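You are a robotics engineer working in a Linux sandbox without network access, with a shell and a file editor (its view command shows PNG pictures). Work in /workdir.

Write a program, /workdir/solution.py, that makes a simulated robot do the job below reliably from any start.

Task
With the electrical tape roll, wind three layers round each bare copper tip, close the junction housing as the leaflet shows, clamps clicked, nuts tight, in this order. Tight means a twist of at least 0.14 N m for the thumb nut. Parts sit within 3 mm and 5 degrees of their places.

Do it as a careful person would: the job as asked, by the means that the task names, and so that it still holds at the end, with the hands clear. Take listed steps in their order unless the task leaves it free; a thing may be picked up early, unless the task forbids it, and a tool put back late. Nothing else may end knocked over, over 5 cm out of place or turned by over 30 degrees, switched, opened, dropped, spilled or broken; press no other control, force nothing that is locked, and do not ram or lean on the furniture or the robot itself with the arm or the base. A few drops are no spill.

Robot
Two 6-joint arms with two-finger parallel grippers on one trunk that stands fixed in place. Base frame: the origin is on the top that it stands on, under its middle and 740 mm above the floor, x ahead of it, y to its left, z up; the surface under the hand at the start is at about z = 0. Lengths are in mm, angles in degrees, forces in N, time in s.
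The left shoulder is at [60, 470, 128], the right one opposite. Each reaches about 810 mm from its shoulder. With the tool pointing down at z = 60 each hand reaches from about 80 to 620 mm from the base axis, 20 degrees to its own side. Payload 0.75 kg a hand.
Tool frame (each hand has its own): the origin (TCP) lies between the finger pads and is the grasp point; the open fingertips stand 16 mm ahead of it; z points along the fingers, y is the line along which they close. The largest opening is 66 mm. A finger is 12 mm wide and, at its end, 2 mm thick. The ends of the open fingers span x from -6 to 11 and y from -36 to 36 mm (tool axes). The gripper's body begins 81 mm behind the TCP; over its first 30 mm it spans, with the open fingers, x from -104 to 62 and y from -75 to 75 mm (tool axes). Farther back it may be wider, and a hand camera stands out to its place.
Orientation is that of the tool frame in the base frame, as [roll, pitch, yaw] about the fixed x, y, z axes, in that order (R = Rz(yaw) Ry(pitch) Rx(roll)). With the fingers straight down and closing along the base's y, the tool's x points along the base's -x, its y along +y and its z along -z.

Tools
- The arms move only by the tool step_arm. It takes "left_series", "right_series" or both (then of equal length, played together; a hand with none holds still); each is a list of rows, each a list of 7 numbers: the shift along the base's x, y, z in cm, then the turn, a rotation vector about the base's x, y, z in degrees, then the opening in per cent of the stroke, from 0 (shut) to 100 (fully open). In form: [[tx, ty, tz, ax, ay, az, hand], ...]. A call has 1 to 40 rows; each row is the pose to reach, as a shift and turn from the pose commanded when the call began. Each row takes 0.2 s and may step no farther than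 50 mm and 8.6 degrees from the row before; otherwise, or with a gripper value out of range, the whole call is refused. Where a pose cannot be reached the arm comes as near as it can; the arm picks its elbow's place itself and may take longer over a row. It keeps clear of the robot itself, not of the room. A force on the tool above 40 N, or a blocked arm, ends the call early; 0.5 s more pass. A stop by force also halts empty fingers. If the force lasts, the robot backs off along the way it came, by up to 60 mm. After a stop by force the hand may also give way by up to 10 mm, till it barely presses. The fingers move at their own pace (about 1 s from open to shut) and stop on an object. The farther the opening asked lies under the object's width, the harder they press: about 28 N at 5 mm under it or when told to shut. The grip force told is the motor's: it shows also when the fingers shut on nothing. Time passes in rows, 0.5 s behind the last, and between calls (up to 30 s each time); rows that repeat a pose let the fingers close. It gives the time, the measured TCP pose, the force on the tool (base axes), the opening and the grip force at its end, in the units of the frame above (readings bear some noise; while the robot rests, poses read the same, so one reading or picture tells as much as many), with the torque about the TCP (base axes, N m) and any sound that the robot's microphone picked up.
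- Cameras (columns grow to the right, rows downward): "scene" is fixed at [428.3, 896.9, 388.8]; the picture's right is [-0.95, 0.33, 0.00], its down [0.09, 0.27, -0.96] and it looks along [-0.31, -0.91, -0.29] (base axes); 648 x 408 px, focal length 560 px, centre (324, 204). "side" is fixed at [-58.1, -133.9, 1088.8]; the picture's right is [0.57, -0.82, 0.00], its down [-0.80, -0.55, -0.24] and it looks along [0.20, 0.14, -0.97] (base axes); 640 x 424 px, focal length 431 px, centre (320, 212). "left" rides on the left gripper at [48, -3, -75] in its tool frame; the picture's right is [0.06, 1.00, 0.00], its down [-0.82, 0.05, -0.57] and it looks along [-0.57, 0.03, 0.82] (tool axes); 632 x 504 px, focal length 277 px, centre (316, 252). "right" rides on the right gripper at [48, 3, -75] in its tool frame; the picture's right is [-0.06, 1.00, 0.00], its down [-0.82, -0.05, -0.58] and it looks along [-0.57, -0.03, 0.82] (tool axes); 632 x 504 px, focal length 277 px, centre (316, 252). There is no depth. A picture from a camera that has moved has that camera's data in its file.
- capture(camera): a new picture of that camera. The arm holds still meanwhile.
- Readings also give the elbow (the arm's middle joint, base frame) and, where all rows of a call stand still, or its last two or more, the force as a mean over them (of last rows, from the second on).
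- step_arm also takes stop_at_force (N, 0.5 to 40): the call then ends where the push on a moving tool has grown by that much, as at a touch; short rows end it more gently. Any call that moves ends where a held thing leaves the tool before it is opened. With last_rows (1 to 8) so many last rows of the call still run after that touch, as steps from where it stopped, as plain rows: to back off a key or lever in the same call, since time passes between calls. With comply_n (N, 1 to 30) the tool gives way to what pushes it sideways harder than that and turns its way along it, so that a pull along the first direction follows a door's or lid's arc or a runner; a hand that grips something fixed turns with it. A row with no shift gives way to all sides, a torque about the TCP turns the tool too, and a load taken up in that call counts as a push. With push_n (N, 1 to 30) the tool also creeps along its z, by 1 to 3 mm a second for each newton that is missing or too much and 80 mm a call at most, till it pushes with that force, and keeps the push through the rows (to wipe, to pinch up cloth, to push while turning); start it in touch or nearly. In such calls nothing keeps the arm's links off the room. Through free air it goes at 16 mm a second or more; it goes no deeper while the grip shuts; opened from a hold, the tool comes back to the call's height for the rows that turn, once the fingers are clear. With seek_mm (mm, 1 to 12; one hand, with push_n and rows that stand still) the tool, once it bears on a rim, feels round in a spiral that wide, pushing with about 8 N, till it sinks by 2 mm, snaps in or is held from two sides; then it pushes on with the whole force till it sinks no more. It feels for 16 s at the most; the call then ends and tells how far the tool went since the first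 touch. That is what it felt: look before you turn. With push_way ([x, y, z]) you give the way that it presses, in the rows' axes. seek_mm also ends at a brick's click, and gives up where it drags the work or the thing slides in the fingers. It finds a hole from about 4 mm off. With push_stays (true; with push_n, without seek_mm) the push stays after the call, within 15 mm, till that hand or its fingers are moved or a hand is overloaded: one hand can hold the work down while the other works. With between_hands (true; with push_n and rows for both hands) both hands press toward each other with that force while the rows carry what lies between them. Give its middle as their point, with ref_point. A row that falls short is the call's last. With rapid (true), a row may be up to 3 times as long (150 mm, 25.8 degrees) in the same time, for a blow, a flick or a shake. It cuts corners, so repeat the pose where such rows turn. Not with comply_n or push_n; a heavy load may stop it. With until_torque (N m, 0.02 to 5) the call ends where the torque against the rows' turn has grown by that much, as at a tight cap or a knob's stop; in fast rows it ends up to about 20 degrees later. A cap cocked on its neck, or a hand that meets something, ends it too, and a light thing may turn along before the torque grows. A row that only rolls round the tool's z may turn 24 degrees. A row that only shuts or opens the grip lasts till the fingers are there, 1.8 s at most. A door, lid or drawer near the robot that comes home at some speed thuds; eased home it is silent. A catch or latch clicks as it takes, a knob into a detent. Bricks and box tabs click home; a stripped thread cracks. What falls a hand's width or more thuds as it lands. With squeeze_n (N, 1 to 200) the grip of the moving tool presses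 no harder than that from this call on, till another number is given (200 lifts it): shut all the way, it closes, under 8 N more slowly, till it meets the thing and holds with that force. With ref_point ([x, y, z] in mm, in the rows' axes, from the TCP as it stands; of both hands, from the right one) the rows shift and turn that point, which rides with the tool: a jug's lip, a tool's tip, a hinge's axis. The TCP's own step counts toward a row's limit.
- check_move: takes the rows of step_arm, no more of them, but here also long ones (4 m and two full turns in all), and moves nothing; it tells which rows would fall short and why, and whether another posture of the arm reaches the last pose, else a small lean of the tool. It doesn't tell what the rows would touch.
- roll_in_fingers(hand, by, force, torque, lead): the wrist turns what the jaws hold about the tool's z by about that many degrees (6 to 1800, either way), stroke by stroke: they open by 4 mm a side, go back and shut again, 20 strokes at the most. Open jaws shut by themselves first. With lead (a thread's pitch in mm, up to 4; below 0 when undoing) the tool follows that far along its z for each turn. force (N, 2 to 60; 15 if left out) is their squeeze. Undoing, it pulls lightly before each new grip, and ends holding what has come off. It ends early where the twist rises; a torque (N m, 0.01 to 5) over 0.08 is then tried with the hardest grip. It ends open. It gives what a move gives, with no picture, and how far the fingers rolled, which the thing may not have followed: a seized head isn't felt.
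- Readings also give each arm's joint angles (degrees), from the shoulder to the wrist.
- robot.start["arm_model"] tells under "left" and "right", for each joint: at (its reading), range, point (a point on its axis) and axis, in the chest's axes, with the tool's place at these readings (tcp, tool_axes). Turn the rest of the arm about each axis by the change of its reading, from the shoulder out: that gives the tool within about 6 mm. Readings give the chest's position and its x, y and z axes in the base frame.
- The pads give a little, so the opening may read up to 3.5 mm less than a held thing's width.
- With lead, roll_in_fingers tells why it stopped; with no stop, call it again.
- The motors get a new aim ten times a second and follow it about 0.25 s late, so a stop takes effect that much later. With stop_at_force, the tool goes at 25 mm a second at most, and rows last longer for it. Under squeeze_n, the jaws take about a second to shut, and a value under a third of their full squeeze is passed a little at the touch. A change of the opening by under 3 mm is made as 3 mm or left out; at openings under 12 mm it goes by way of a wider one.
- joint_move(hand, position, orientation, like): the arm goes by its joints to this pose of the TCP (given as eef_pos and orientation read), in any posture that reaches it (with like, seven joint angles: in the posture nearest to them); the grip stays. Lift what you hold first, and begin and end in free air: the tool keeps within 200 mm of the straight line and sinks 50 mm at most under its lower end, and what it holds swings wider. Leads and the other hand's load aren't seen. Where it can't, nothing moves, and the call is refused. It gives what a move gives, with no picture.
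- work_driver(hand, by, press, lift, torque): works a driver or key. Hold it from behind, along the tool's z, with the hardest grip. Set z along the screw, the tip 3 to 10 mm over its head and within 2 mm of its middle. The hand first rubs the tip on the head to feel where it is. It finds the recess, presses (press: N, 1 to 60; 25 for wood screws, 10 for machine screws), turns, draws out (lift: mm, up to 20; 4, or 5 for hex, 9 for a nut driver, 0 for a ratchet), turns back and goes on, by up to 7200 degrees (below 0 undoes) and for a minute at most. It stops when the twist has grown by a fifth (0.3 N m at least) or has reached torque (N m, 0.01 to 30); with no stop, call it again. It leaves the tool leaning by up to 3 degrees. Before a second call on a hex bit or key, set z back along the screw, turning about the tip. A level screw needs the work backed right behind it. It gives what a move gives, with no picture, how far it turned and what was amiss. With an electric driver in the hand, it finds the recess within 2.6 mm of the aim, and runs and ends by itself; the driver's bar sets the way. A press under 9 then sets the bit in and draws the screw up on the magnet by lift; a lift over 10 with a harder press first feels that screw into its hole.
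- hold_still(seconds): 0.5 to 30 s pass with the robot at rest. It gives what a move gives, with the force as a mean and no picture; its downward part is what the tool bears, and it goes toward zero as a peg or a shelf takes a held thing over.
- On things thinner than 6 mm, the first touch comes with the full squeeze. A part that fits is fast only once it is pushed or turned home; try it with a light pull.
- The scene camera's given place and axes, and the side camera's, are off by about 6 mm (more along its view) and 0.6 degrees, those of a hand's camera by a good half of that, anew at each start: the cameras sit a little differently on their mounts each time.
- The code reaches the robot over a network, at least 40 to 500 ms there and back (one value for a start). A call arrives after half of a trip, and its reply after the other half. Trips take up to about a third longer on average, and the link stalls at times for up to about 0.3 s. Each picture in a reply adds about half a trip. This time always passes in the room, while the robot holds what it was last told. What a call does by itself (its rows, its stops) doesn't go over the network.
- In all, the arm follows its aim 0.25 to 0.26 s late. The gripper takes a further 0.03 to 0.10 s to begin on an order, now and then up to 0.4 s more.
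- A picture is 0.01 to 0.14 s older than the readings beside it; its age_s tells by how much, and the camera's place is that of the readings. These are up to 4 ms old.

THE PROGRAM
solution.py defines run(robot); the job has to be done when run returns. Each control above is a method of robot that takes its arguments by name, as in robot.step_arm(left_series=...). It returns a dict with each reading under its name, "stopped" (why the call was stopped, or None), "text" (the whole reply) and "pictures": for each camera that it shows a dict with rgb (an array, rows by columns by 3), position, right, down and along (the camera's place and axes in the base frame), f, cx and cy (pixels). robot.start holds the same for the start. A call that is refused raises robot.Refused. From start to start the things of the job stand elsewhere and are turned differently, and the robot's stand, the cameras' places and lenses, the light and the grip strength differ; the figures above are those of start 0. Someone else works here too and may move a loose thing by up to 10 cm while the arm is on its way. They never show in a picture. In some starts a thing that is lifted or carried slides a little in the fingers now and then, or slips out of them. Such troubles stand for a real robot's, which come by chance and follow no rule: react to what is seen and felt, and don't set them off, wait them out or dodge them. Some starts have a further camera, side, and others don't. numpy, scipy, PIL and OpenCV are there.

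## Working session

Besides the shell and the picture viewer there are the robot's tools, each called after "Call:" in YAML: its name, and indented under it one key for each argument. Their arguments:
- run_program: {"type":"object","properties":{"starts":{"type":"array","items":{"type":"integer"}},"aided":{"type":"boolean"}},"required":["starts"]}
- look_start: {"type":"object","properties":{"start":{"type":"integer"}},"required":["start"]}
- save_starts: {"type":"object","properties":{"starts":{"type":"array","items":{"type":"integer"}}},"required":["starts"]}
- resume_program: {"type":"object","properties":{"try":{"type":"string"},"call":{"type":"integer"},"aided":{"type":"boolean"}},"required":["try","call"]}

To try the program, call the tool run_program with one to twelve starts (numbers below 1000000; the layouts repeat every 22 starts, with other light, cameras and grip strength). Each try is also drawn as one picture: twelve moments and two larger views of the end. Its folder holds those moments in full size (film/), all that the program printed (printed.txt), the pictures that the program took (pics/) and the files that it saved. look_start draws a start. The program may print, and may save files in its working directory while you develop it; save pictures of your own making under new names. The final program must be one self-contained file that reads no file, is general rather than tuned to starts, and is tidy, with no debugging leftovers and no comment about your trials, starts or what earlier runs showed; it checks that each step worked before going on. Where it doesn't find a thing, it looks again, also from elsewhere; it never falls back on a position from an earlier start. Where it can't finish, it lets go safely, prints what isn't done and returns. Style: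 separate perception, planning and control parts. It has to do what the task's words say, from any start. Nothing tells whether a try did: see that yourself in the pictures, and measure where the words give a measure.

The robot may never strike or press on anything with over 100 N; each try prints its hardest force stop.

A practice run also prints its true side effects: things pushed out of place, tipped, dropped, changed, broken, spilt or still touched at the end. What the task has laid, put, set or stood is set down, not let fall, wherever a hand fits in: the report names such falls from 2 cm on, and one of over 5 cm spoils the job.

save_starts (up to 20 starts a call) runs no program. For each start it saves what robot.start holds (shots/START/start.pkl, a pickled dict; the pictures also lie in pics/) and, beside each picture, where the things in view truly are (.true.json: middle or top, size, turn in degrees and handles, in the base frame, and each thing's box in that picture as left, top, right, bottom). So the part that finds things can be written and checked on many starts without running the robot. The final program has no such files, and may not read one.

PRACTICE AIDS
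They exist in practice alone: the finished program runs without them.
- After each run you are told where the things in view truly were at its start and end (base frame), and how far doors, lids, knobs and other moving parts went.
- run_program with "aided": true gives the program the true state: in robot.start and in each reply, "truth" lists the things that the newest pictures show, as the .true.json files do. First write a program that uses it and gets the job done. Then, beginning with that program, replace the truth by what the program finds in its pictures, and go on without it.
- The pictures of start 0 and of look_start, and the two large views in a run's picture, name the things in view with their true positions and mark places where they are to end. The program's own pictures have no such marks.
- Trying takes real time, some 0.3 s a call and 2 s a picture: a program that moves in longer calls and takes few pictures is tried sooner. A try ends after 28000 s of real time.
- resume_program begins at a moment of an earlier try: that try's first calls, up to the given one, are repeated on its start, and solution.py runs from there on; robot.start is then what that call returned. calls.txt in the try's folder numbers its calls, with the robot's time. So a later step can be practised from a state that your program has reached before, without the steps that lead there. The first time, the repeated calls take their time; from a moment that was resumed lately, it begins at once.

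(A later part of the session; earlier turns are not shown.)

```bash
cd /workdir && cat src/14_parts.py src/18_errors.py
```

```text
# ---- The loose parts. A part's frame lies in its middle, with z up as it is fitted.

class Kind:
    """half: half the size. turns: the turns about z that make no difference.
    rests: the ways in which it may lie on a level top."""

    turns = range(0, 360, 15)
    rests = [np.eye(3)]

    def resting(self, x, y, yaw, rest, level=0.0):
        return Pose((x, y, level + np.abs(rest[2]) @ self.half), rot(Z * yaw) @ rest)


class Roll(Kind):
    name, half = "tape roll", np.array([24.5, 24.5, 8.5])
    CORE = (17.35, 18.9)

    def outline(self, eye):
        return drum_outline(self.half[0], self.half[2], eye)

    def core(self, eye):
        inner, outer = (circle(np.sign(eye[2]) * self.half[2] * Z, r, 60) for r in self.CORE)
        return joined([inner._replace(outward=-inner.outward), outer])

    def looks(self, view):
        return np.maximum(view.not_table, soft_step(-view.grey, -32, 8))

    def stages(self, view, reaches, held, scale):
        if held:
            stages = [(self.core, reach, 2.5 * view.redness) for reach in reaches]
        else:
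            stages = [(self.outline, reach, self.looks(view)) for reach in reaches]
        if scale < 1.8:
            return stages + [(self.outline, 2, None)]
        return stages + [(self.core, 3, 2.5 * view.redness),
                         (lambda eye: joined([self.core(eye), self.outline(eye)]), 2, None)]


class Nut(Kind):
    name, half = "thumb nut", np.array([10.7, 10.7, 8.0])
    FACE, BORE = 10.25, 3.1

    def outline(self, eye):
        return drum_outline(self.half[0], self.half[2] - 0.5, eye)

    def face(self, eye):
        top = np.sign(eye[2]) * self.half[2] * Z
        bore = circle(top, self.BORE, 30)
        return joined([circle(top, self.FACE, 50), bore._replace(outward=-bore.outward)])

    def looks(self, view):
        return np.maximum(view.yellow, soft_step(view.grey, 215, 15))

    def stages(self, view, reaches, held, scale):
        return ([(self.outline, reach, self.looks(view)) for reach in reaches]
                + [(self.face, reach, view.grey / 100) for reach in (3, 2)])


class Clamp(Kind):
    name, half = "lead clamp", np.array([20.0, 8.0, 10.0])
    turns = (0, 180)
    rests = [rot(X * angle) for angle in (90, -90, 0, 180)]
    GROOVE, HOLE = (3.6, -3.4), 2.9
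    BODIES = [((-20, -8, GROOVE[1]), (20, 8, 10)),
              ((-20, -8, -10), (-GROOVE[0], 8, 0)), ((GROOVE[0], -8, -10), (20, 8, 0))]
    EDGES = placed(Pose(R=rot(90 * X)), prism(
        [(20, 10), (-20, 10), (-20, -10), (-GROOVE[0], -10), (-GROOVE[0], GROOVE[1]), GROOVE,
         (GROOVE[0], -10), (20, -10)], -8, 8, 1.3))

    def outline(self, eye):
        return silhouette(self.EDGES, eye, self.BODIES)

    def details(self, eye):
        holes = [circle((x, 0, 10 * np.sign(eye[2])), self.HOLE, 16) for x in (-PIN_X, PIN_X)]
        return joined([unblocked(self.EDGES, eye, self.BODIES)]
                      + (holes if abs(unit(eye)[2]) > 0.5 else []))

    def looks(self, view):
        return view.yellow

    def stages(self, view, reaches, held, scale):
        return ([(self.outline, reach, view.yellow) for reach in reaches]
                + [(self.details, 2, None)])


class Cover(Kind):
    name, half = "cover", np.array([40.0, 75.0, 10.0])
    turns = (0, 180)
    PLATE, HANDLE, LABEL, HOLE = 3.3, (15.0, 29.5), (12.05, 26.05), 3.9
    BODIES = [(-half, (40, 75, PLATE - 10)), ((-HANDLE[0], -HANDLE[1], -10), (*HANDLE, 10))]
    TOP, FOOT = rectangle(40, 75, PLATE - 10, 2.5), rectangle(40, 75, -10, 2.5)

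    def label(self, eye):
        return rectangle(*self.LABEL, 9.8, 1.5)

    def outline(self, eye):
        return unblocked(joined([subset(self.TOP, ~facing(self.TOP, eye)),
                                 subset(self.FOOT, facing(self.FOOT, eye))]), eye, self.BODIES[1:])

    def details(self, eye):
        holes = [circle((0, y, self.PLATE - 10), self.HOLE, 16) for y in (-STUD_Y, STUD_Y)]
        return unblocked(joined([self.label(eye), self.TOP, *holes]), eye, self.BODIES[1:])

    def looks(self, view):
        return view.not_table

    def stages(self, view, reaches, held, scale):
        return ([(self.label, reach, view.yellow) for reach in reaches]
                + [(self.outline, reach, view.not_table) for reach in (() if held else (10, 5))]
                + [(self.details, reach, None) for reach in (3, 2)])


ROLL, NUT, CLAMP, COVER = Roll(), Nut(), Clamp(), Cover()


def fit_part(view, kind, guess, spread, held=False):
    """The pose of a part near the guess, and the fit. `spread` is the guess's covariance."""
    camera = view.camera.inv()
    scale = view.f / np.linalg.norm(camera(guess.p))
    slack = 3.5 * scale * np.sqrt(spread.diagonal()[:3].max())
    reaches = [r for r in (28, 18, 10, 6, 4) if r < max(slack, 6.5)]
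    fit = fit_shape(view, lambda x: camera @ guess.moved(x), spread,
                    kind.stages(view, reaches, held, scale))
    return guess.moved(fit.x), fit


def hide_part(view, kind, pose, grow=3):
    in_camera = view.camera.inv() @ pose
    points = in_camera(kind.outline(in_camera.inv().p).points)
    if len(points) > 2 and points[:, 2].min() > 5:
        view.hide(points, grow)


TABLE_CELL = 2.0
TABLE_GRID = np.meshgrid(np.arange(-150, 620, TABLE_CELL), np.arange(-720, 720, TABLE_CELL))
Sighting = namedtuple("Sighting", "score kind pose")


def roll_guesses(view, level_at):
    solid, known = top_view(view, ROLL.looks(view), 2 * ROLL.half[2], TABLE_GRID)
    radius = np.hypot(*np.meshgrid(*[np.arange(-18, 19) * TABLE_CELL] * 2))
    ring, bare = (radius > 18) & (radius < 24), (radius < 9) | ((radius > 28) & (radius < 35))
    score = cv2.filter2D(((solid - 0.5) * known).astype(np.float32), -1,
                         ring / ring.sum() - bare / bare.sum())
    for row, column in np.argwhere((score == cv2.dilate(score, np.ones((21, 21)))) & (score > 0.3)):
        x, y = TABLE_GRID[0][row, column], TABLE_GRID[1][row, column]
        yield [(ROLL, ROLL.resting(x, y, 0, np.eye(3), level_at((x, y, 0))))]


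def yellow_guesses(view, level_at):
    """For each yellow patch, the parts that it might belong to."""
    mask = cv2.morphologyEx(((view.yellow > 0.5) & (view.hidden == 0)).astype(np.uint8),
                            cv2.MORPH_CLOSE, np.ones((3, 3), np.uint8))
    count, labels, stats, middles = cv2.connectedComponentsWithStats(mask)
    for i in np.flatnonzero(stats[1:, cv2.CC_STAT_AREA] > 50) + 1:
        level = level_at(view.on_plane(middles[i], 20))
        points = view.on_plane(np.argwhere(labels == i)[:, ::-1], level + 9)
        middle = points.mean(0)
        seen = view.camera.inv()(middle)
        area = len(points) * (seen[2] / view.f) ** 2 * unit(seen)[2]
        yaw = bearing(np.linalg.eigh(np.cov(points[:, :2].T))[1][:, 1])
        guesses = []
        if np.linalg.norm(seen) > 520:
            continue
        if 170 < area < 650:
            guesses.append((NUT, NUT.resting(*middle[:2], 0, np.eye(3), level)))
        if 430 < area < 1600:
            guesses += [(CLAMP, CLAMP.resting(*middle[:2], yaw, rest, level))
                        for rest in CLAMP.rests]
        if 400 < area < 1700:
            x, y, _ = view.on_plane(middles[i], level + 20)
            guesses.append((COVER, COVER.resting(x, y, yaw + 90, np.eye(3), level)))
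        yield guesses


def table_around(view, kind, pose):
    """The share of bare table in a ring round the part."""
    ring = circle(pose.p * (1, 1, 0), np.hypot(*kind.half[:2]) + 14, 40).points
    pixels = view.project(ring)[None]
    return 1 - np.mean(np.r_[sample(view.not_table, pixels)[view.shows(pixels)], 1.0])


def outline_contrast(view, kind, pose):
    """By how much the picture looks more like the part just inside its outline than outside."""
    edges = placed(pose, kind.outline(pose.inv()(view.camera.p)))
    image = kind.looks(view)
    inside, outside = (view.project(edges.points + k * edges.outward)[None] for k in (-2, 2))
    step = sample(image, inside) - sample(image, outside)
    return float(np.mean(step * (view.shows(inside) & view.shows(outside))))


def detect_parts(view, level_at):
    """The loose parts that the view shows. level_at(point) is the height of the top there."""
    sightings = []
    for guesses in itertools.chain(roll_guesses(view, level_at), yellow_guesses(view, level_at)):
        fitted = []
        for kind, guess in guesses:
            if level_at(guess.p) == 0 and table_around(view, kind, guess) < 0.3:
                continue
            pose, fit = fit_part(view, kind, guess, spread_of(4, 4, 2, 0.7, 0.7, 10))
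            if fit.support > 0.55 and fit.count > 30:
                fitted.append(Sighting(fit.support * outline_contrast(view, kind, pose), kind, pose))
        sightings += sorted((s for s in fitted if s.score > 0.3), key=lambda s: -s.score)[:1]
    return sightings


class TableMap:
    """What else is on the table: low things such as leads, and tall ones such as cards."""

    LOW_HEIGHT, TALL_SLOPE = 9.0, np.radians(60)

    def __init__(self):
        self.weight, self.covered, self.bright = np.zeros((3, *TABLE_GRID[0].shape), np.float32)
        self.to_low = self.to_tall = np.full(TABLE_GRID[0].shape, 1000, np.float32)

    def add(self, view):
        """Take in a view in which the known things are hidden."""
        evidence, known = top_view(view, np.dstack([view.not_table, view.grey]), 3, TABLE_GRID)
        x, y, z = view.camera.p
        weight = known * (1e5 / ((TABLE_GRID[0] - x) ** 2 + (TABLE_GRID[1] - y) ** 2 + z * z)) ** 3
        self.weight += weight
        self.covered += weight * evidence[..., 0]
        self.bright += weight * evidence[..., 0] * soft_step(evidence[..., 1], 95, 10)

    def settle(self):
        _, labels, stats, _ = cv2.connectedComponentsWithStats(
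            (self.covered > 0.45 * self.weight).astype(np.uint8))
        low = ((labels > 0) & (stats[labels, cv2.CC_STAT_AREA] > 40)).astype(np.uint8)
        tall = (self.bright > 0.45 * self.weight).astype(np.uint8)
        for operation, cells in ((cv2.MORPH_CLOSE, 5), (cv2.MORPH_OPEN, 25), (cv2.MORPH_CLOSE, 61)):
            tall = cv2.morphologyEx(tall, operation, np.ones((cells, cells), np.uint8))
        self.to_low = TABLE_CELL * cv2.distanceTransform(1 - low, cv2.DIST_L2, 5)
        self.to_tall = TABLE_CELL * (cv2.distanceTransform(1 - tall, cv2.DIST_L2, 5)
                                     - cv2.distanceTransform(tall, cv2.DIST_L2, 5))

    def distance(self, points):
        cells = (points[None, :, :2] - (TABLE_GRID[0][0, 0], TABLE_GRID[1][0, 0])) / TABLE_CELL
        heights = points[:, 2]
        low = np.hypot(sample(self.to_low, cells)[0], np.maximum(heights - self.LOW_HEIGHT, 0))
        tall = (sample(self.to_tall, cells)[0] * np.sin(self.TALL_SLOPE)
                + heights * np.cos(self.TALL_SLOPE))
        return min(low.min(), tall.min())


# ---- Where the hands truly are

class ArmErrors:
    """Learns how far the tool truly lies from its reading, as a Gaussian process over the
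    joint angles, from views of the housing."""

    BASE = np.array([10.0, 10.0, 3.0, 1.0, 1.0, 2.5])
    LOCAL = np.array([0.6, 0.6, 0.5, 0.15, 0.15, 0.15])
    NOISE = np.array([0.2, 0.2, 0.2, 0.05, 0.05, 0.05])

    def __init__(self, chain):
        self.chain = chain
        self.postures, self.features, self.tools, self.noises = [], [], [], []

    def features_at(self, q):
        tool, jacobian = self.chain.pose(q), self.chain.jacobian(q)
        base = np.eye(6)
        base[:3, 3:] = np.radians(np.cross(np.eye(3), tool.p - self.chain.shoulder)).T
        return np.hstack([2 * jacobian, base * self.BASE,
                          np.kron(np.eye(2), tool.R) * (1.5, 1.5, 1.5, 0.7, 0.7, 0.7),
                          jacobian * self.chain.gravity(q) * (0, 0.3, 0.5, 2, 2, 2),
                          0.7 * jacobian * np.sin(np.radians(q)),
                          0.7 * jacobian * np.cos(np.radians(q))])

    def covariance_with(self, q, features):
        near = np.exp(-0.5 * np.square((np.array(self.postures) - q) / 18).sum(1))
        return (features @ np.vstack(self.features).T
                + np.kron(near, np.diag(self.LOCAL ** 2)))

    def add(self, q, tool, information):
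        self.postures.append(q)
        self.features.append(self.features_at(q))
        self.tools.append(tool)
        self.noises.append(np.linalg.inv(information + 1e-4 * np.eye(6)) + np.diag(self.NOISE ** 2))
        self.solve()

    def change_frame(self, change):
        self.tools = [change @ tool for tool in self.tools]
        self.solve()

    def solve(self):
        joint = np.vstack([self.covariance_with(*each)
                           for each in zip(self.postures, self.features)])
        self.inverse = np.linalg.inv(joint + block_diag(*self.noises))
        self.weights = self.inverse @ np.concatenate(
            [self.chain.pose(q).twist_to(tool) for q, tool in zip(self.postures, self.tools)])

    def shoulder(self):
        """Where the arm's shoulder seems to be."""
        shift = np.vstack(self.features)[:, 6:9].T @ self.weights * self.BASE[:3]
        return self.chain.shoulder + shift

    def twist(self, q):
        if not self.postures:
            return np.zeros(6)
        return self.covariance_with(q, self.features_at(q)) @ self.weights

    def spread(self, q):
        features = self.features_at(q)
        spread = features @ features.T + np.diag(self.LOCAL ** 2 + self.NOISE ** 2)
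        if self.postures:
            shared = self.covariance_with(q, features)
            spread -= shared @ self.inverse @ shared.T
        return spread

    def true_pose(self, q):
        return self.chain.pose(q).moved(self.twist(q))

    def joints_for(self, pose):
        """The joint readings at which the tool truly has this pose."""
        q = self.chain.joints(pose)
        for _ in range(3):
            q = self.chain.joints(pose.moved(-self.twist(q)))
        return q
```

```bash
cd /workdir && cat src/20_planning.py src/30_control.py
```

```text
# ======================================================================================
# Planning
# ======================================================================================

def box_points(low, high, spacing):
    """Points all over the surface of a box."""
    axes = [np.linspace(a, b, int(np.ceil(abs(b - a) / spacing)) + 1) for a, b in zip(low, high)]
    points = np.array(list(itertools.product(*axes)))
    return points[((points == low) | (points == high)).any(1)]


FINGER_POINTS = np.vstack([np.linspace(a, b, 10) for a, b in (
    ((-1, 0, 16.2), (-27, 6, -47)), ((9, 0, 16.2), (19, 6, -47)),
    ((-1, 2.3, 16.2), (-27, 30, -47)), ((9, 2.3, 16.2), (21, 30, -47)))]
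    + [box_points((-27, 5, -70), (32, 35, -45), 15)])
BODY_POINTS = np.vstack([box_points(*each, 18) for each in (
    ((-20, -75, -100), (25, 75, -70)), ((25, -20, -100), (60, 20, -76)),
    ((-104, -22, -125), (-20, 22, -88)), ((-116, -22, -135), (-70, 22, -108)),
    ((-35, -40, -220), (35, 40, -100)))])
# The robot's camera pole and its arms' feet, as capsules: two ends and a radius.
ROBOT_PARTS = [((0, 0, 0), (0, 0, 25), 46), ((0, 0, 25), (0, 0, 100), 36),
               ((0, 0, 100), (-165, 0, 570), 21),
               ((60, 470, 0), (60, 470, 128), 68), ((60, -470, 0), (60, -470, 128), 68)]


def hand_points(gap):
    finger = FINGER_POINTS + Y * gap / 2
    return np.vstack([finger, finger * (1, -1, 1), BODY_POINTS])


def box_distance(points, pose, half):
    beyond = np.abs(pose.inv()(points)) - half
    return (np.linalg.norm(np.maximum(beyond, 0), axis=1) + np.minimum(beyond.max(1), 0)).min()


def capsule_distance(points, a, b, radius):
    a, along = np.asarray(a, float), np.subtract(b, a)
    share = np.clip((points - a) @ along / (along @ along), 0, 1)
    return np.linalg.norm(points - a - np.outer(share, along), axis=1).min() - radius


class Part:
    def __init__(self, kind, pose):
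        self.kind, self.pose = kind, pose

    def distance(self, points):
        if self.kind in (ROLL, NUT):
            local = self.pose.inv()(points)
            points = self.pose(np.c_[np.hypot(local[:, 0], local[:, 1]), 0 * local[:, 1], local[:, 2]])
        return box_distance(points, self.pose, self.kind.half)


class Scene:
    """What is known to stand on the table."""

    def __init__(self, housing):
        self.housing = housing
        self.parts = []
        self.table = TableMap()
        self.upright = {1, -1}
        self.covered = False

    def end(self, side):
        """The housing's frame, turned so that this end (1 or -1) is the one at +y."""
        return self.housing @ lying(0, 0, 90 - 90 * side)

    def solids(self):
        """The housing as boxes: pose and half size."""
        solids = [(self.housing, BOARD), (self.housing, BOX)]
        for side in (1, -1):
            solids.append((self.end(side) @ Pose(Y * STUD_Y), np.array([3, 3, STUD_TOP])))
            if side in self.upright:
                solids.append((self.end(side) @ Pose(JOINT_PIVOT), np.array([4, 4, JOINT_LENGTH])))
        return solids

    def level_at(self, point):
        local = np.abs(self.housing.inv()(point)[:2])
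        if self.covered and (local < BOX[:2]).all():
            return BOX[2] + COVER.PLATE
        return BOARD[2] if (local < BOARD[:2]).all() else 0.0

    def clearance(self, points, ignore=(), housing=True):
        distances = [capsule_distance(points, *each) for each in ROBOT_PARTS]
        distances += [part.distance(points) for part in self.parts if part not in ignore]
        distances += [box_distance(points, *each) for each in self.solids() if housing]
        return min(*distances, self.table.distance(points))


def grasp_at(point, pad, turn):
    """The tool in a part's frame, with the tool's point `pad` on the part's `point`."""
    return Pose(np.asarray(point, float) - turn @ pad, turn)


Grasp = namedtuple("Grasp", "tool width cost")
GRASPS = {
    ROLL: [Grasp(grasp_at(Z * 1.2, (4, 0, 10.7), pointing_down(yaw, pitch)), 49, -pitch / 8)
           for pitch in (0, -15) for yaw in range(0, 360, 15)],
    NUT: [Grasp(grasp_at(Z * 1.5, (4, 0, 10.7), pointing_down(yaw)), 22, 0)
          for yaw in range(0, 360, 15)],
    COVER: [Grasp(grasp_at(Z * 3.0, (4, 0, 10.7), pointing_down(yaw, pitch)), 30, -pitch / 8)
            for pitch in (0, -15) for yaw in (90, -90)],
    CLAMP: [Grasp(grasp_at((0, 0, 0), (5.5, 0, 12.5), pointing_down(yaw, pitch)), 40, 0)
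            for pitch in (0, 40, 90, 130, 180, -90) for yaw in (90, -90)]
    + [Grasp(grasp_at((x, 0, 0), (5.5, 0, 12.5), rot(X * turn) @ pointing_down(yaw)),
             16 if turn % 180 == 0 else 20, 6)
       for turn in (0, 90, 180, -90) for yaw in (0, 180) for x in (-11, 11)],
}
PLAY = 14.0         # how much wider than a part the fingers open
HOVER = 42.0        # height above a grasp from which the hand looks and comes down
ROOM = 20.0         # a clearance that is as good as any
Plan = namedtuple("Plan", "rating arm grasp goal")


def rate(scene, arm, tool, gap, ignore=(), housing=True):
    """How much room the hand has at a pose and straight above it, at most ROOM."""
    if tool.R[2, 2] > -0.6:
        return -np.inf
    above = tool.shifted(Z * HOVER)
    room = min(ROOM, arm.chain.margin(tool), arm.chain.margin(above))
    if room < 0:
        return room - 100
    points = hand_points(gap)
    return min(room, 2 * tool(BODY_POINTS)[:, 2].min() - 2 * scene.level_at(tool.p) - 8,
               scene.clearance(np.vstack([tool(points), above(points)]), ignore, housing))


def plan_carry(scene, arms, part, goals, at=None):
    """The best arm and grasp to bring a part from its place to one of the goals."""
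    best = Plan(-np.inf, None, None, None)
    for arm, grasp in itertools.product(arms, GRASPS[part.kind]):
        gap = min(grasp.width + PLAY, arm.STROKE)
        first = rate(scene, arm, (at or part.pose) @ grasp.tool, gap, [part])
        for goal in goals:
            if first - grasp.cost <= best.rating:
                break
            second = rate(scene, arm, goal @ grasp.tool, gap, [part], scene.level_at(goal.p) == 0)
            if min(first, second) - grasp.cost > best.rating:
                best = Plan(min(first, second) - grasp.cost, arm, grasp, goal)
    return best


def plan_stopover(scene, arms, part, goals):
    """A carry to a free spot from which the part can go to one of the goals."""
    near = (goals[0].p + scene.housing.p) / 2 + X * 130
    spots = sorted(itertools.product(range(100, 400, 20), range(-340, 360, 20)),
                   key=lambda spot: np.hypot(*(spot - near[:2])))
    body = box_points(-part.kind.half, part.kind.half, 15)
    best, tried = Plan(-np.inf, None, None, None), 0
    for x, y in spots:
        if scene.clearance(Pose((x, y, 8))(body), [part]) < 30:
            continue
        for rest, yaw in itertools.product(part.kind.rests[:3], range(0, 180, 30)):
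            stop = part.kind.resting(x, y, yaw + scene.housing.yaw, rest)
            onward = plan_carry(scene, arms, part, goals, at=stop).rating
            if onward > max(best.rating, 0):
                plan = plan_carry(scene, arms, part, [stop @ lying(0, 0, turn)
                                                      for turn in part.kind.turns])
                best = max(best, plan._replace(rating=min(plan.rating, onward)),
                           key=lambda each: each.rating)
            if best.rating >= ROOM - 3 - tried / 4:
                return best
        tried += 1
        if tried > 40:
            break
    return best


def straight_path(chain, start, goal, shares):
    """Poses at these shares of the straight way. The tool turns the way its joints allow."""
    q0, q1, twist = chain.joints(start), chain.joints(goal), start.twist_to(goal)
    if np.linalg.norm(twist[3:]) < 20 and np.abs(q1 - q0)[3:].max() < 150:
        return [start.moved(share * twist) for share in shares]
    return [Pose(start.p + share * twist[:3], chain.pose(q0 + share * (q1 - q0)).R)
            for share in shares]


def plan_route(scene, arm, start, goal, points, ignore):
    """Waypoints from start to goal along which the points, in the tool's frame, stay clear."""
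    def room_at(pose):
        return min(scene.clearance(pose(points), ignore), 5 * arm.chain.margin(pose))

    def room_along(route):
        poses = [pose for a, b in zip([start] + route, route) for pose in straight_path(
            arm.chain, a, b, np.linspace(0, 1, 2 + int(np.abs(a.twist_to(b) * (1, 1, 1, 3, 3, 3)).max() / 15)))]
        jumps = np.abs(np.diff([arm.chain.joints(pose) for pose in poses], axis=0)).max()
        return min(map(room_at, poses)) if jumps < 45 else -np.inf

    def routes():
        yield [goal]
        for height in (max(start.p[2], goal.p[2]), 110, 150, 190):
            rise, fall = (Pose((*end.p[:2], max(height, end.p[2])), end.R) for end in (start, goal))
            yield [rise, fall, goal]
            for y in (goal.p[1] / 2 + 110 * arm.side, 260 * arm.side):
                via = np.array([240, y, max(height, 110)])
                yield [rise, Pose(via, goal.R), fall, goal]
                yield [rise, Pose(via, start.R), Pose(via, goal.R), fall, goal]

    wanted = min(ROOM, room_at(start) - 2, room_at(goal) - 2)
    best = (-np.inf, None)
    for route in routes():
        best = max(best, (room_along(route), route), key=lambda each: each[0])
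        if best[0] >= wanted:
            break
    if best[0] < min(wanted, 3):
        raise Trouble(f"no clear way for the {arm.name} hand to {goal.p.round()}")
    return best[1]


# ======================================================================================
# Control
# ======================================================================================

class Dropped(Trouble):
    """A held part has left the fingers."""


Held = namedtuple("Held", "part in_tool gap")


class Friction:
    """Learns by how much each joint's aim has to lead it before the joint moves: the middle
    and the half width of its dead band."""

    SAG = np.array([0.0, -0.7, -0.55, 0.0, 0.0, 0.0])

    def __init__(self):
        self.state = np.c_[self.SAG, [0.34, 0.55, 0.55, 0.25, 0.18, 0.32]]
        self.spread = np.tile(spread_of(0.5, 0.1), (6, 1, 1))

    def reset(self):
        self.state[:, 0] = self.SAG
        self.spread[:, 0, 0] += 0.1

    def lead(self, ways):
        return self.state[:, 0] + ways * self.state[:, 1]

    def learn(self, lead, ways, moved):
        travel = np.abs(moved).max()
        self.spread[:, 0, 0] += (0.03 + 0.01 * min(travel, 40)) ** 2
        for i, way in enumerate(ways):
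            middle, band = self.state[i]
            edge, noise = lead[i], 0.05 + 0.02 * min(travel, 12)
            if way == 0:
                if abs(moved[i]) < 0.1:
                    continue
                way = np.sign(moved[i])
            elif abs(moved[i]) < 0.03:
                edge = way * max(way * edge + 0.08, way * middle + band)
            row = np.array([1.0, way])
            gain = self.spread[i] @ row / (row @ self.spread[i] @ row + noise ** 2)
            self.state[i] += gain * (edge - row @ self.state[i])
            self.spread[i] -= np.outer(gain, row @ self.spread[i])
        self.state = np.clip(self.state, np.c_[self.SAG - 2.5, [0.08] * 6],
                             np.c_[self.SAG + 2.5, [1.0] * 6])


class Arm:
    """One arm with its gripper and camera, moved in true poses."""

    ROW_TIME, ROW_SHIFT, ROW_TURN, CALL_ROWS = 0.2, 48.0, 8.3, 40
    STROKE = 66.1

    def __init__(self, robot, name, side):
        self.robot, self.name, self.side = robot, name, side
        self.chain = Chain(side)
        self.errors = ArmErrors(self.chain)
        self.friction = Friction()
        self.take_readings(robot.start)
        self.aim = self.chain.pose(self.q + Friction.SAG)
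        self.opening = self.STROKE
        self.held = None
        picture = robot.start["pictures"][name]
        axes = np.column_stack([picture["right"], picture["down"], picture["along"]])
        self.mount = self.reading.inv() @ Pose(picture["position"],
                                               Rotation.from_matrix(axes).as_matrix())

    def take_readings(self, reply):
        self.reply = reply
        turn = Rotation.from_euler("xyz", reply[self.name + "_orientation"], degrees=True)
        self.reading = Pose(reply[self.name + "_eef_pos"], turn.as_matrix())
        self.q = self.chain.joints(self.reading)
        self.force = np.array(reply[self.name + "_ft_force"])
        self.moment = np.array(reply[self.name + "_moment"])
        self.gap = reply[self.name + "_finger_gap"]

    @property
    def pose(self):
        return self.errors.true_pose(self.q)

    def look(self):
        picture = self.robot.capture(camera=self.name)["pictures"][self.name]
        return self.update(View(picture, self.pose, self.mount, self.gap, self.q))

    def update(self, view):
        """Give one of this arm's views the best known pose of its camera."""
        view.tool, view.mount = self.errors.true_pose(view.posture), self.mount
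        view.hide_fingers()
        return view

    def rebase(self):
        self.aim = self.reading
        self.friction.reset()

    def send(self, aims, **options):
        """Play these aims, one a row; returns why that ended early, or None."""
        rows, last = [], self.aim
        for aim in aims:
            step = last.twist_to(aim)
            parts = int(max(np.linalg.norm(step[:3]) / self.ROW_SHIFT,
                            np.linalg.norm(step[3:]) / self.ROW_TURN)) + 1
            rows += [last.moved(step * (k + 1) / parts) for k in range(parts)]
            last = aim
        percent = float(np.clip(100 * self.opening / self.STROKE, 0, 100))
        for first in range(0, len(rows), self.CALL_ROWS):
            batch = rows[first:first + self.CALL_ROWS]
            series = [[*(self.aim.twist_to(row) * (0.1, 0.1, 0.1, 1, 1, 1)).tolist(), percent]
                      for row in batch]
            self.take_readings(self.robot.step_arm(**{self.name + "_series": series}, **options))
            self.aim = batch[-1]
            if "commanded pose is now" in self.reply["text"]:
                self.rebase()
            if self.held and self.gap < self.held.gap - 5:
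                raise Dropped(f"the {self.held.part.kind.name} slipped out of the fingers")
            if self.reply["stopped"]:
                return self.reply["stopped"]
        return None

    def follow(self, poses, touching=False, **options):
        """Pass through these true poses, one a row, leading each joint by its friction."""
        start = anchor = self.q
        ways, aims = np.zeros(6), []
        for pose in poses:
            q = self.errors.joints_for(pose)
            going = np.abs(q - anchor) > 0.03
            ways = np.where(going, np.sign(q - anchor), ways)
            anchor = np.where(going, q, anchor)
            aims.append(self.chain.pose(q + self.friction.lead(ways)))
        stopped = self.send(aims + aims[-1:], **options)
        if not (stopped or touching):
            self.friction.learn(self.chain.joints(self.aim) - self.q, ways, self.q - start)
        return stopped

    def path(self, target, speed):
        """One pose a row along the straight way to the target, easing in and out."""
        start = self.pose
        length = max(np.linalg.norm(target.p - start.p),
                     3 * np.abs(self.chain.joints(target) - self.chain.joints(start)).max())
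        count = max(1, int(np.ceil(1.5 * length / (speed * self.ROW_TIME))))
        return straight_path(self.chain, start, target,
                             0.5 - 0.5 * np.cos(np.pi * np.arange(1, count + 1) / count))

    def miss(self, target):
        twist = self.pose.twist_to(target)
        return max(np.linalg.norm(twist[:3]), 2 * np.linalg.norm(twist[3:]))

    def go(self, target, speed=150.0, within=None, **options):
        """Move to a true pose; with `within`, correct until the tool is that near."""
        if self.chain.margin(target) < 0:
            raise Trouble(f"the {self.name} arm does not reach {target.p.round()}")
        stopped = self.follow(self.path(target, speed), **options)
        for _ in range(6 if within else 0):
            if stopped or self.miss(target) < within:
                break
            stopped = self.follow(self.path(target, 20.0), **options)
        return stopped

    def grip(self, opening, **options):
        """Set the fingers' gap, with the joints at rest in the middle of their dead bands."""
        rest = self.chain.pose(self.q + self.friction.lead(0))
        rows = 2 + int(abs(opening - self.gap) / 12)
        self.opening = opening
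        return self.send([rest] * rows, **options)

    def sight_housing(self, view, housing, covered=False):
        """Correct the arm's error model, and the view's pose, by the housing in the view."""
        fit = fit_tool_to_housing(view, housing, 4 * self.errors.spread(view.posture), covered)
        if fit.support < 0.6 or fit.count < 100:
            return False
        self.errors.add(view.posture, view.tool.moved(fit.x), fit.information)
        view.tool = self.errors.true_pose(view.posture)
        return True
```

```bash
cd /workdir && cat src/40_workbench.py dev/head.py dev/x3.py
```

```text
class Workbench:
    """Both arms and the scene: looking, travelling, picking up and setting down."""

    WANTED = {ROLL: 1, CLAMP: 2, COVER: 1, NUT: 2}

    def __init__(self, robot):
        self.arms = [Arm(robot, "left", 1), Arm(robot, "right", -1)]
        self.scene = None
        self.fixed = []

    # ---- Moving about

    @staticmethod
    def survey_pose(arm, y):
        return Pose((200, arm.side * y, 250), pointing_down(-90 * arm.side))

    def park_pose(self, arm):
        return self.survey_pose(arm, 400)

    def travel(self, arm, goal, within=None):
        """Bring one hand to a pose by a clear way, with the other hand parked."""
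        for other in self.arms:
            if other is not arm and other.miss(self.park_pose(other)) > 30:
                self.route(other, self.park_pose(other))
        self.route(arm, goal, within)

    def route(self, arm, goal, within=None):
        route = [goal]
        if self.scene:
            points, ignore = hand_points(arm.gap), []
            if arm.held:
                part, half = arm.held.part, arm.held.part.kind.half
                points = np.vstack([points, arm.held.in_tool(box_points(-half, half, 12))])
                ignore = [part]
            route = plan_route(self.scene, arm, arm.pose, goal, points, ignore)
        for pose in route:
            if pose is goal or arm.miss(pose) > 8:
                if arm.go(pose, 130 if arm.held else 220, within if pose is goal else None):
                    raise Trouble(f"the {arm.name} hand was stopped: {arm.reply['stopped']}")

    def park(self):
        for arm in sorted(self.arms, key=lambda each: each.pose.p[2]):
            self.route(arm, self.park_pose(arm))

    # ---- Looking

    def sweep(self, arm, offset=0.0):
        views = []
        for y in (590, 470, 350, 230, 110, 0):
            self.travel(arm, self.survey_pose(arm, y).shifted(np.array([1, arm.side, 0]) * offset))
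            views.append(arm.look())
        return views

    def get_bearings(self):
        """Calibrate cameras and arms, and find the housing and the loose parts."""
        for arm in sorted(self.arms, key=lambda each: -each.side * each.pose.p[1]):
            self.route(arm, self.park_pose(arm))
        views = {arm: self.sweep(arm) for arm in self.arms}
        for arm in self.arms:
            arm.mount, fit = fit_mount(views[arm])
            if fit.support < 0.6:
                raise Trouble(f"the {arm.name} camera does not show its fingers")
        found = [(*find_housing(arm.update(view)), arm, view)
                 for arm in self.arms for view in views[arm][2:]]
        found.sort(key=lambda each: -each[0])
        if found[0][0] < 0.35:
            raise Trouble("the housing is not in sight")
        self.scene = Scene(found[0][1])
        for score, _, arm, view in found:
            if score > 0.3:
                arm.sight_housing(arm.update(view), self.scene.housing)
        for arm in self.arms[::-1]:
            self.calibrate(arm)
        left, right = (arm.errors.shoulder() for arm in self.arms)
        middle = np.mean([arm.chain.shoulder for arm in self.arms], axis=0)
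        change = lying(*middle[:2]) @ lying(*(left + right)[:2] / 2, bearing(left - right) - 90).inv()
        self.scene.housing = change @ self.scene.housing
        for arm in self.arms:
            arm.errors.change_frame(change)
        self.take_stock([arm.update(view) for arm in self.arms for view in views[arm]])

    def calibrate(self, arm):
        """Look at the housing from several sides and heights."""
        seen = 0
        for x, y, z, yaw, pitch in ((50, 50, 170, 20, 10), (10, 40, 150, -20, -14),
                                    (20, 110, 150, -60, 20), (-10, 110, 145, -110, 0),
                                    (0, 190, 130, -90, -25)):
            goal = Pose(self.scene.housing.p + (x, y * arm.side, z),
                        pointing_down(yaw * arm.side, pitch))
            self.travel(arm, goal)
            seen += arm.sight_housing(arm.look(), self.scene.housing)
        if seen < 3:
            raise Trouble(f"the {arm.name} camera does not make out the housing")

    def take_stock(self, views):
        """Set the scene's loose parts, and its map of the rest, by these views."""
        scene = self.scene
        sightings = sorted((each for view in views for each in detect_parts(view, scene.level_at)),
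                           key=lambda each: -each.score)
        scene.parts = list(self.fixed)
        for _, kind, pose in sightings:
            if (sum(part.kind is kind for part in scene.parts) < self.WANTED[kind]
                    and all(np.linalg.norm((part.pose.p - pose.p)[:2]) > 20 for part in scene.parts)):
                scene.parts.append(Part(kind, pose))
        scene.table = TableMap()
        for view in views:
            for part in scene.parts:
                hide_part(view, part.kind, part.pose, 8)
            for pose, half in scene.solids():
                view.hide(view.camera.inv()(pose(box_points(half * (-1, -1, 0), half, 1000))), 6)
            scene.table.add(view)
        scene.table.settle()

    def loose(self, kind):
        """The parts of this kind that are not fitted yet; looks again if some are missing."""
        for offset in (35, -35, None):
            parts = [part for part in self.scene.parts if part.kind is kind]
            if len(parts) == self.WANTED[kind] or offset is None:
                break
            self.look_again(offset)
        parts = [part for part in parts if part not in self.fixed]
        if not parts:
            raise Trouble(f"no loose {kind.name} is in sight")
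        return parts

    def look_again(self, offset=0.0):
        for arm in self.arms:
            arm.grip(arm.STROKE)
        self.take_stock([view for arm in self.arms for view in self.sweep(arm, offset)])

    def track(self, arm, part):
        """Measure a part from close by; whether it is about where it was thought to be."""
        view = arm.look()
        pose, fit = fit_part(view, part.kind, part.pose, spread_of(5, 5, 3, 1.2, 1.2, 5))
        if fit.support > 0.6 and fit.count > 40 and outline_contrast(view, part.kind, pose) > 0.25:
            part.pose = pose
            return True
        return False

    def look_at_held(self, arm, housing=False):
        """Measure how the held part sits in the fingers and, if asked, where the housing is."""
        view, held = arm.look(), arm.held
        for slack in (1, 3):
            pose, fit = fit_part(view, held.part.kind, view.tool @ held.in_tool,
                                 slack ** 2 * spread_of(1.5, 1.5, 1.5, 2, 2, 2), held=True)
            if fit.support > 0.55 and fit.count > 30:
                arm.held = held._replace(in_tool=view.tool.inv() @ pose)
                break
        if housing:
            hide_part(view, held.part.kind, view.tool @ arm.held.in_tool)
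            arm.sight_housing(view, self.scene.housing, self.scene.covered)
        return view

    # ---- Picking up and setting down

    def descend(self, arm, goal, start=8.0):
        """Come down on a pose at which the hand may touch something."""
        arm.go(goal.shifted(Z * start), 50, within=0.6)
        return arm.go(goal, 20, touching=True)

    def pick(self, part, plan):
        """Take a part as planned. Returns False if it is no longer there."""
        arm, grasp, expected = plan.arm, plan.grasp, part.pose
        opening = min(grasp.width + PLAY, arm.STROKE)
        self.travel(arm, (part.pose @ grasp.tool).shifted(Z * HOVER), within=3)
        arm.grip(arm.STROKE)
        if not self.track(arm, part) or np.linalg.norm(part.pose.p - expected.p) > 20:
            return False
        arm.grip(opening)
        arm.go((part.pose @ grasp.tool).shifted(Z * 24), 50, within=1)
        if not self.track(arm, part):
            return False
        self.descend(arm, part.pose @ grasp.tool)
        arm.grip(0)
        if abs(arm.gap + 1.5 - grasp.width) > 4:
            self.let_go(arm, opening)
            return False
        in_tool = arm.pose.inv() @ part.pose
        arm.held = Held(part, Pose(grasp.tool.inv().p * Y + in_tool.p * (1, 0, 1), in_tool.R), arm.gap)
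        arm.go(arm.pose.shifted(Z * 25), 50)
        self.look_at_held(arm)
        return True

    def let_go(self, arm, opening=None):
        """Open the fingers and lift the hand straight up."""
        opening, arm.held = opening or min(arm.gap + PLAY, arm.STROKE), None
        arm.grip(opening)
        arm.go(arm.pose.shifted(Z * HOVER), 60)

    def set_down(self, arm, goal):
        part = arm.held.part
        self.travel(arm, (goal @ arm.held.in_tool.inv()).shifted(Z * 25), within=3)
        self.look_at_held(arm, housing=True)
        self.descend(arm, (goal @ arm.held.in_tool.inv()).shifted(-Z * 2.0), start=9)
        part.pose = arm.pose @ arm.held.in_tool
        self.let_go(arm)

    def fetch(self, kind, goals):
        """Take a loose part of this kind so that it can go to one of the goals, if need be by
        way of a free spot. Returns the plan."""
        for _ in range(7):
            part, plan = max(((part, plan_carry(self.scene, self.arms, part, goals))
                              for part in self.loose(kind)), key=lambda each: each[1].rating)
            direct = plan.rating > 8
            if not direct:
                part, plan = max([(part, plan)] + [
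                    (each, plan_stopover(self.scene, self.arms, each, goals))
                    for each in self.loose(kind)], key=lambda each: each[1].rating)
                direct = plan.goal in goals
            if plan.rating < 0:
                raise Trouble(f"no room to take the {kind.name}")
            if not self.pick(part, plan):
                self.look_again()
            elif direct:
                return plan
            else:
                self.set_down(plan.arm, plan.goal)
        raise Trouble(f"could not get hold of the {kind.name}")

    def align(self, arm, goal, within=0.4):
        """Bring the held part to a pose in free air, by sight. Returns the last view."""
        for _ in range(5):
            view = self.look_at_held(arm, housing=True)
            if arm.miss(goal @ arm.held.in_tool.inv()) < within:
                break
            arm.go(goal @ arm.held.in_tool.inv(), 40, within=0.6 * within)
        return view


# ---- development harness
import pickle, time, traceback
np.set_printoptions(suppress=True, linewidth=170, precision=1)
LOG=[];TRACE=[];B=[None];CALLS=[]
def note(*a): TRACE.append(' '.join(str(x) for x in a))
_look=Arm.look
def look(self,tag=''):
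    import sys
    v=_look(self); LOG.append((self.name,tag or sys._getframe(1).f_code.co_name,v,self.q.copy(),self.held,self.friction.state.copy(),self.chain.joints(self.aim)-self.q)); note('#%d'%(len(LOG)-1),self.name[0],LOG[-1][1],self.pose.p,'t',self.reply['clock']); return v
Arm.look=look
_take=Arm.take_readings
def take(self,reply):
    _take(self,reply)
    known=('clock','left_','right_','left joints','right joints','chest','stops so far')
    extra=[l for l in reply['text'].split('\n') if l.strip() and not l.startswith(known)] if 'pictures' not in reply or not reply['pictures'] else []
    CALLS.append((self.name,reply['clock'],self.q.copy(),self.force,self.moment,self.gap))
    if extra: note('  >>',reply['clock'],self.name[0],' | '.join(extra)[:330])
Arm.take_readings=take
_fp=fit_part
def fit_part(view,kind,guess,spread,held=False):
    import sys
    p,f=_fp(view,kind,guess,spread,held)
    if sys._getframe(1).f_code.co_name!='detect_parts':
        note('   fit',kind.name,'held' if held else '',f.x,'%.2f'%f.support,f.count);view.parts=getattr(view,'parts',[])+[(kind.name,(view.camera.inv()@p).p,(view.camera.inv()@p).R)]
    return p,f
_fh=fit_tool_to_housing
def fit_tool_to_housing(view,housing,spread,covered=False):
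    f=_fh(view,housing,spread,covered);note('   housing',np.array2string(f.x,precision=2),'%.2f'%f.support,f.count)
    c=(view.tool.moved(f.x)@view.mount).inv()@housing;view.housing=(c.p,c.R,f.support,f.count,f.information);return f
for _n in('plan_carry','plan_stopover'):
    def _w(*a,_f=globals()[_n],_n=_n,**k):
        import sys
        t=time.time();p=_f(*a,**k)
        if sys._getframe(1).f_code.co_name not in('plan_stopover','_w') and 'at' not in k: note(_n,a[2].kind.name,a[2].pose.p,'->',round(float(p.rating),1),p.arm and p.arm.name,p.goal and p.goal.p,p.grasp and (p.grasp.width,(a[2].pose@p.grasp.tool).R[:,2]),'%.1fs'%(time.time()-t))
        return p
    globals()[_n]=_w
def dump():
    H=B[0].scene.housing if B[0] and B[0].scene else Pose()
    pickle.dump([dict(hand=n,tag=t,rgb=v.rgb,f=v.f,cx=v.centre[0]+.5,cy=v.centre[1]+.5,tool=(v.tool.p,v.tool.R),mount=(v.mount.p,v.mount.R),gap=v.gap,q=q,lead=ld,parts=getattr(v,'parts',[]),housing=getattr(v,'housing',None),H=(H.p,H.R)) for n,t,v,q,h,fr,ld in LOG],open('log.pkl','wb'))
    open('trace.txt','w').write('\n'.join(TRACE));pickle.dump(CALLS,open('calls.pkl','wb'))
def things(r):
    t=r['truth']; return t if isinstance(t,list) else t['things']
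def thing(r,name): return [t for t in things(r) if name in t['name']]
def say(a,tag): note(tag,a.pose.p,'F',a.force,'M',np.array2string(a.moment,precision=2),'gap',a.gap)
def run(robot):
    try: experiment(robot)
    except Exception: print(traceback.format_exc()[-700:])
    finally: dump()
def bend(b,side):
    sc=b.scene;E=sc.end(side)
    def tool(a,deep=0):
        p=JOINT_PIVOT+rot(X*a)@np.array([0,5.5-deep,46.])
        return E@grasp_at(p,np.array([4,0,FINGERTIP]),rot(-X*25)@pointing_down(0 if side>0 else 180))
    arm=b.arms[0] if side>0 else b.arms[1]
    b.travel(arm,tool(-14).shifted(Z*60));arm.grip(0);arm.sight_housing(arm.look(),sc.housing)
    arm.go(tool(-14),50,within=1);arm.sight_housing(arm.look(),sc.housing);arm.go(tool(-14),50,within=1)
    for a0,a1 in((-14,30),(30,60),(60,85),(85,92),(92,98)):
        arm.follow([tool(a) for a in np.linspace(a0,a1,10)[1:]],touching=True);say(arm,'bend %d miss %s'%(a1,arm.pose.twist_to(tool(a1))))
        note([t['now'] for t in thing(arm.robot.capture(camera='scene'),'twisted')])
    arm.go(arm.pose.shifted(Z*60),50);sc.upright.discard(side);arm.look('bent');note([t['now'] for t in thing(arm.robot.capture(camera='scene'),'twisted')])
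def clamp(b,side):
    sc=b.scene;seat=sc.end(side)@Pose((0,PIN_Y,BOARD[2]+10))
    plan=b.fetch(CLAMP,[seat@lying(0,0,t) for t in CLAMP.turns]);arm=plan.arm;g=plan.goal;part=arm.held.part
    b.travel(arm,(g@arm.held.in_tool.inv()).shifted(Z*30),within=2)
    b.align(arm,g.shifted(Z*14))
    for z in(10,7,4,1,-2,-6,-10,-15):
        arm.go(g.shifted(Z*z)@arm.held.in_tool.inv(),15,touching=True);say(arm,'clamp z %d: %s'%(z,g.twist_to(arm.pose@arm.held.in_tool)))
        if z in(4,-2,-15): b.look_at_held(arm)
    part.pose=g;b.fixed.append(part);b.let_go(arm);arm.look('after');note(thing(arm.robot.capture(camera=arm.name),'clamp'))
def cover(b):
    sc=b.scene;seat=sc.housing@Pose(Z*(BOX[2]+10))
    plan=b.fetch(COVER,[seat@lying(0,0,t) for t in COVER.turns]);arm=plan.arm;g=plan.goal;part=arm.held.part
    b.travel(arm,(g@arm.held.in_tool.inv()).shifted(Z*30),within=2)
    b.align(arm,g.shifted(Z*14))
    for z in(10,7,4,1,-2,-5):
        arm.go(g.shifted(Z*z)@arm.held.in_tool.inv(),15,touching=True);say(arm,'cover z %d: %s'%(z,g.twist_to(arm.pose@arm.held.in_tool)))
        if z in(7,-2): b.look_at_held(arm)
    part.pose=g;b.fixed.append(part);b.let_go(arm);sc.covered=True;arm.look('after');note(thing(arm.robot.capture(camera=arm.name),'cover'))
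def nut(b,side):
    sc=b.scene;seat=sc.end(side)@Pose((0,STUD_Y,BOX[2]+COVER.PLATE+8))
    plan=b.fetch(NUT,[seat@lying(0,0,t) for t in NUT.turns]);arm=plan.arm;g=plan.goal;part=arm.held.part
    b.travel(arm,(g@arm.held.in_tool.inv()).shifted(Z*30),within=2)
    b.align(arm,g.shifted(Z*11))
    for z in(7,5,3):
        arm.go(g.shifted(Z*z)@arm.held.in_tool.inv(),15,touching=True);say(arm,'nut z %d: %s'%(z,g.twist_to(arm.pose@arm.held.in_tool)))
    b.look_at_held(arm);arm.held=None
    for k in range(4):
        arm.take_readings(arm.robot.roll_in_fingers(hand=arm.name,by=720,lead=1.0,torque=0.2));say(arm,'rolled');arm.look('rolled');note(thing(arm.robot.capture(camera=arm.name),'nut'))
        if 'twist' in arm.reply['text']: break
    arm.rebase();part.pose=g;b.fixed.append(part);b.let_go(arm,40);arm.look('after')
def experiment(robot):
    b=B[0]=Workbench(robot);b.get_bearings();note('H',b.scene.housing.p,b.scene.housing.yaw,[(p.kind.name,p.pose.p) for p in b.scene.parts])
    for s in(1,-1): bend(b,s)
    for s in(1,-1): clamp(b,s)
    cover(b)
    for s in(1,-1): nut(b,s)
    b.park()
```

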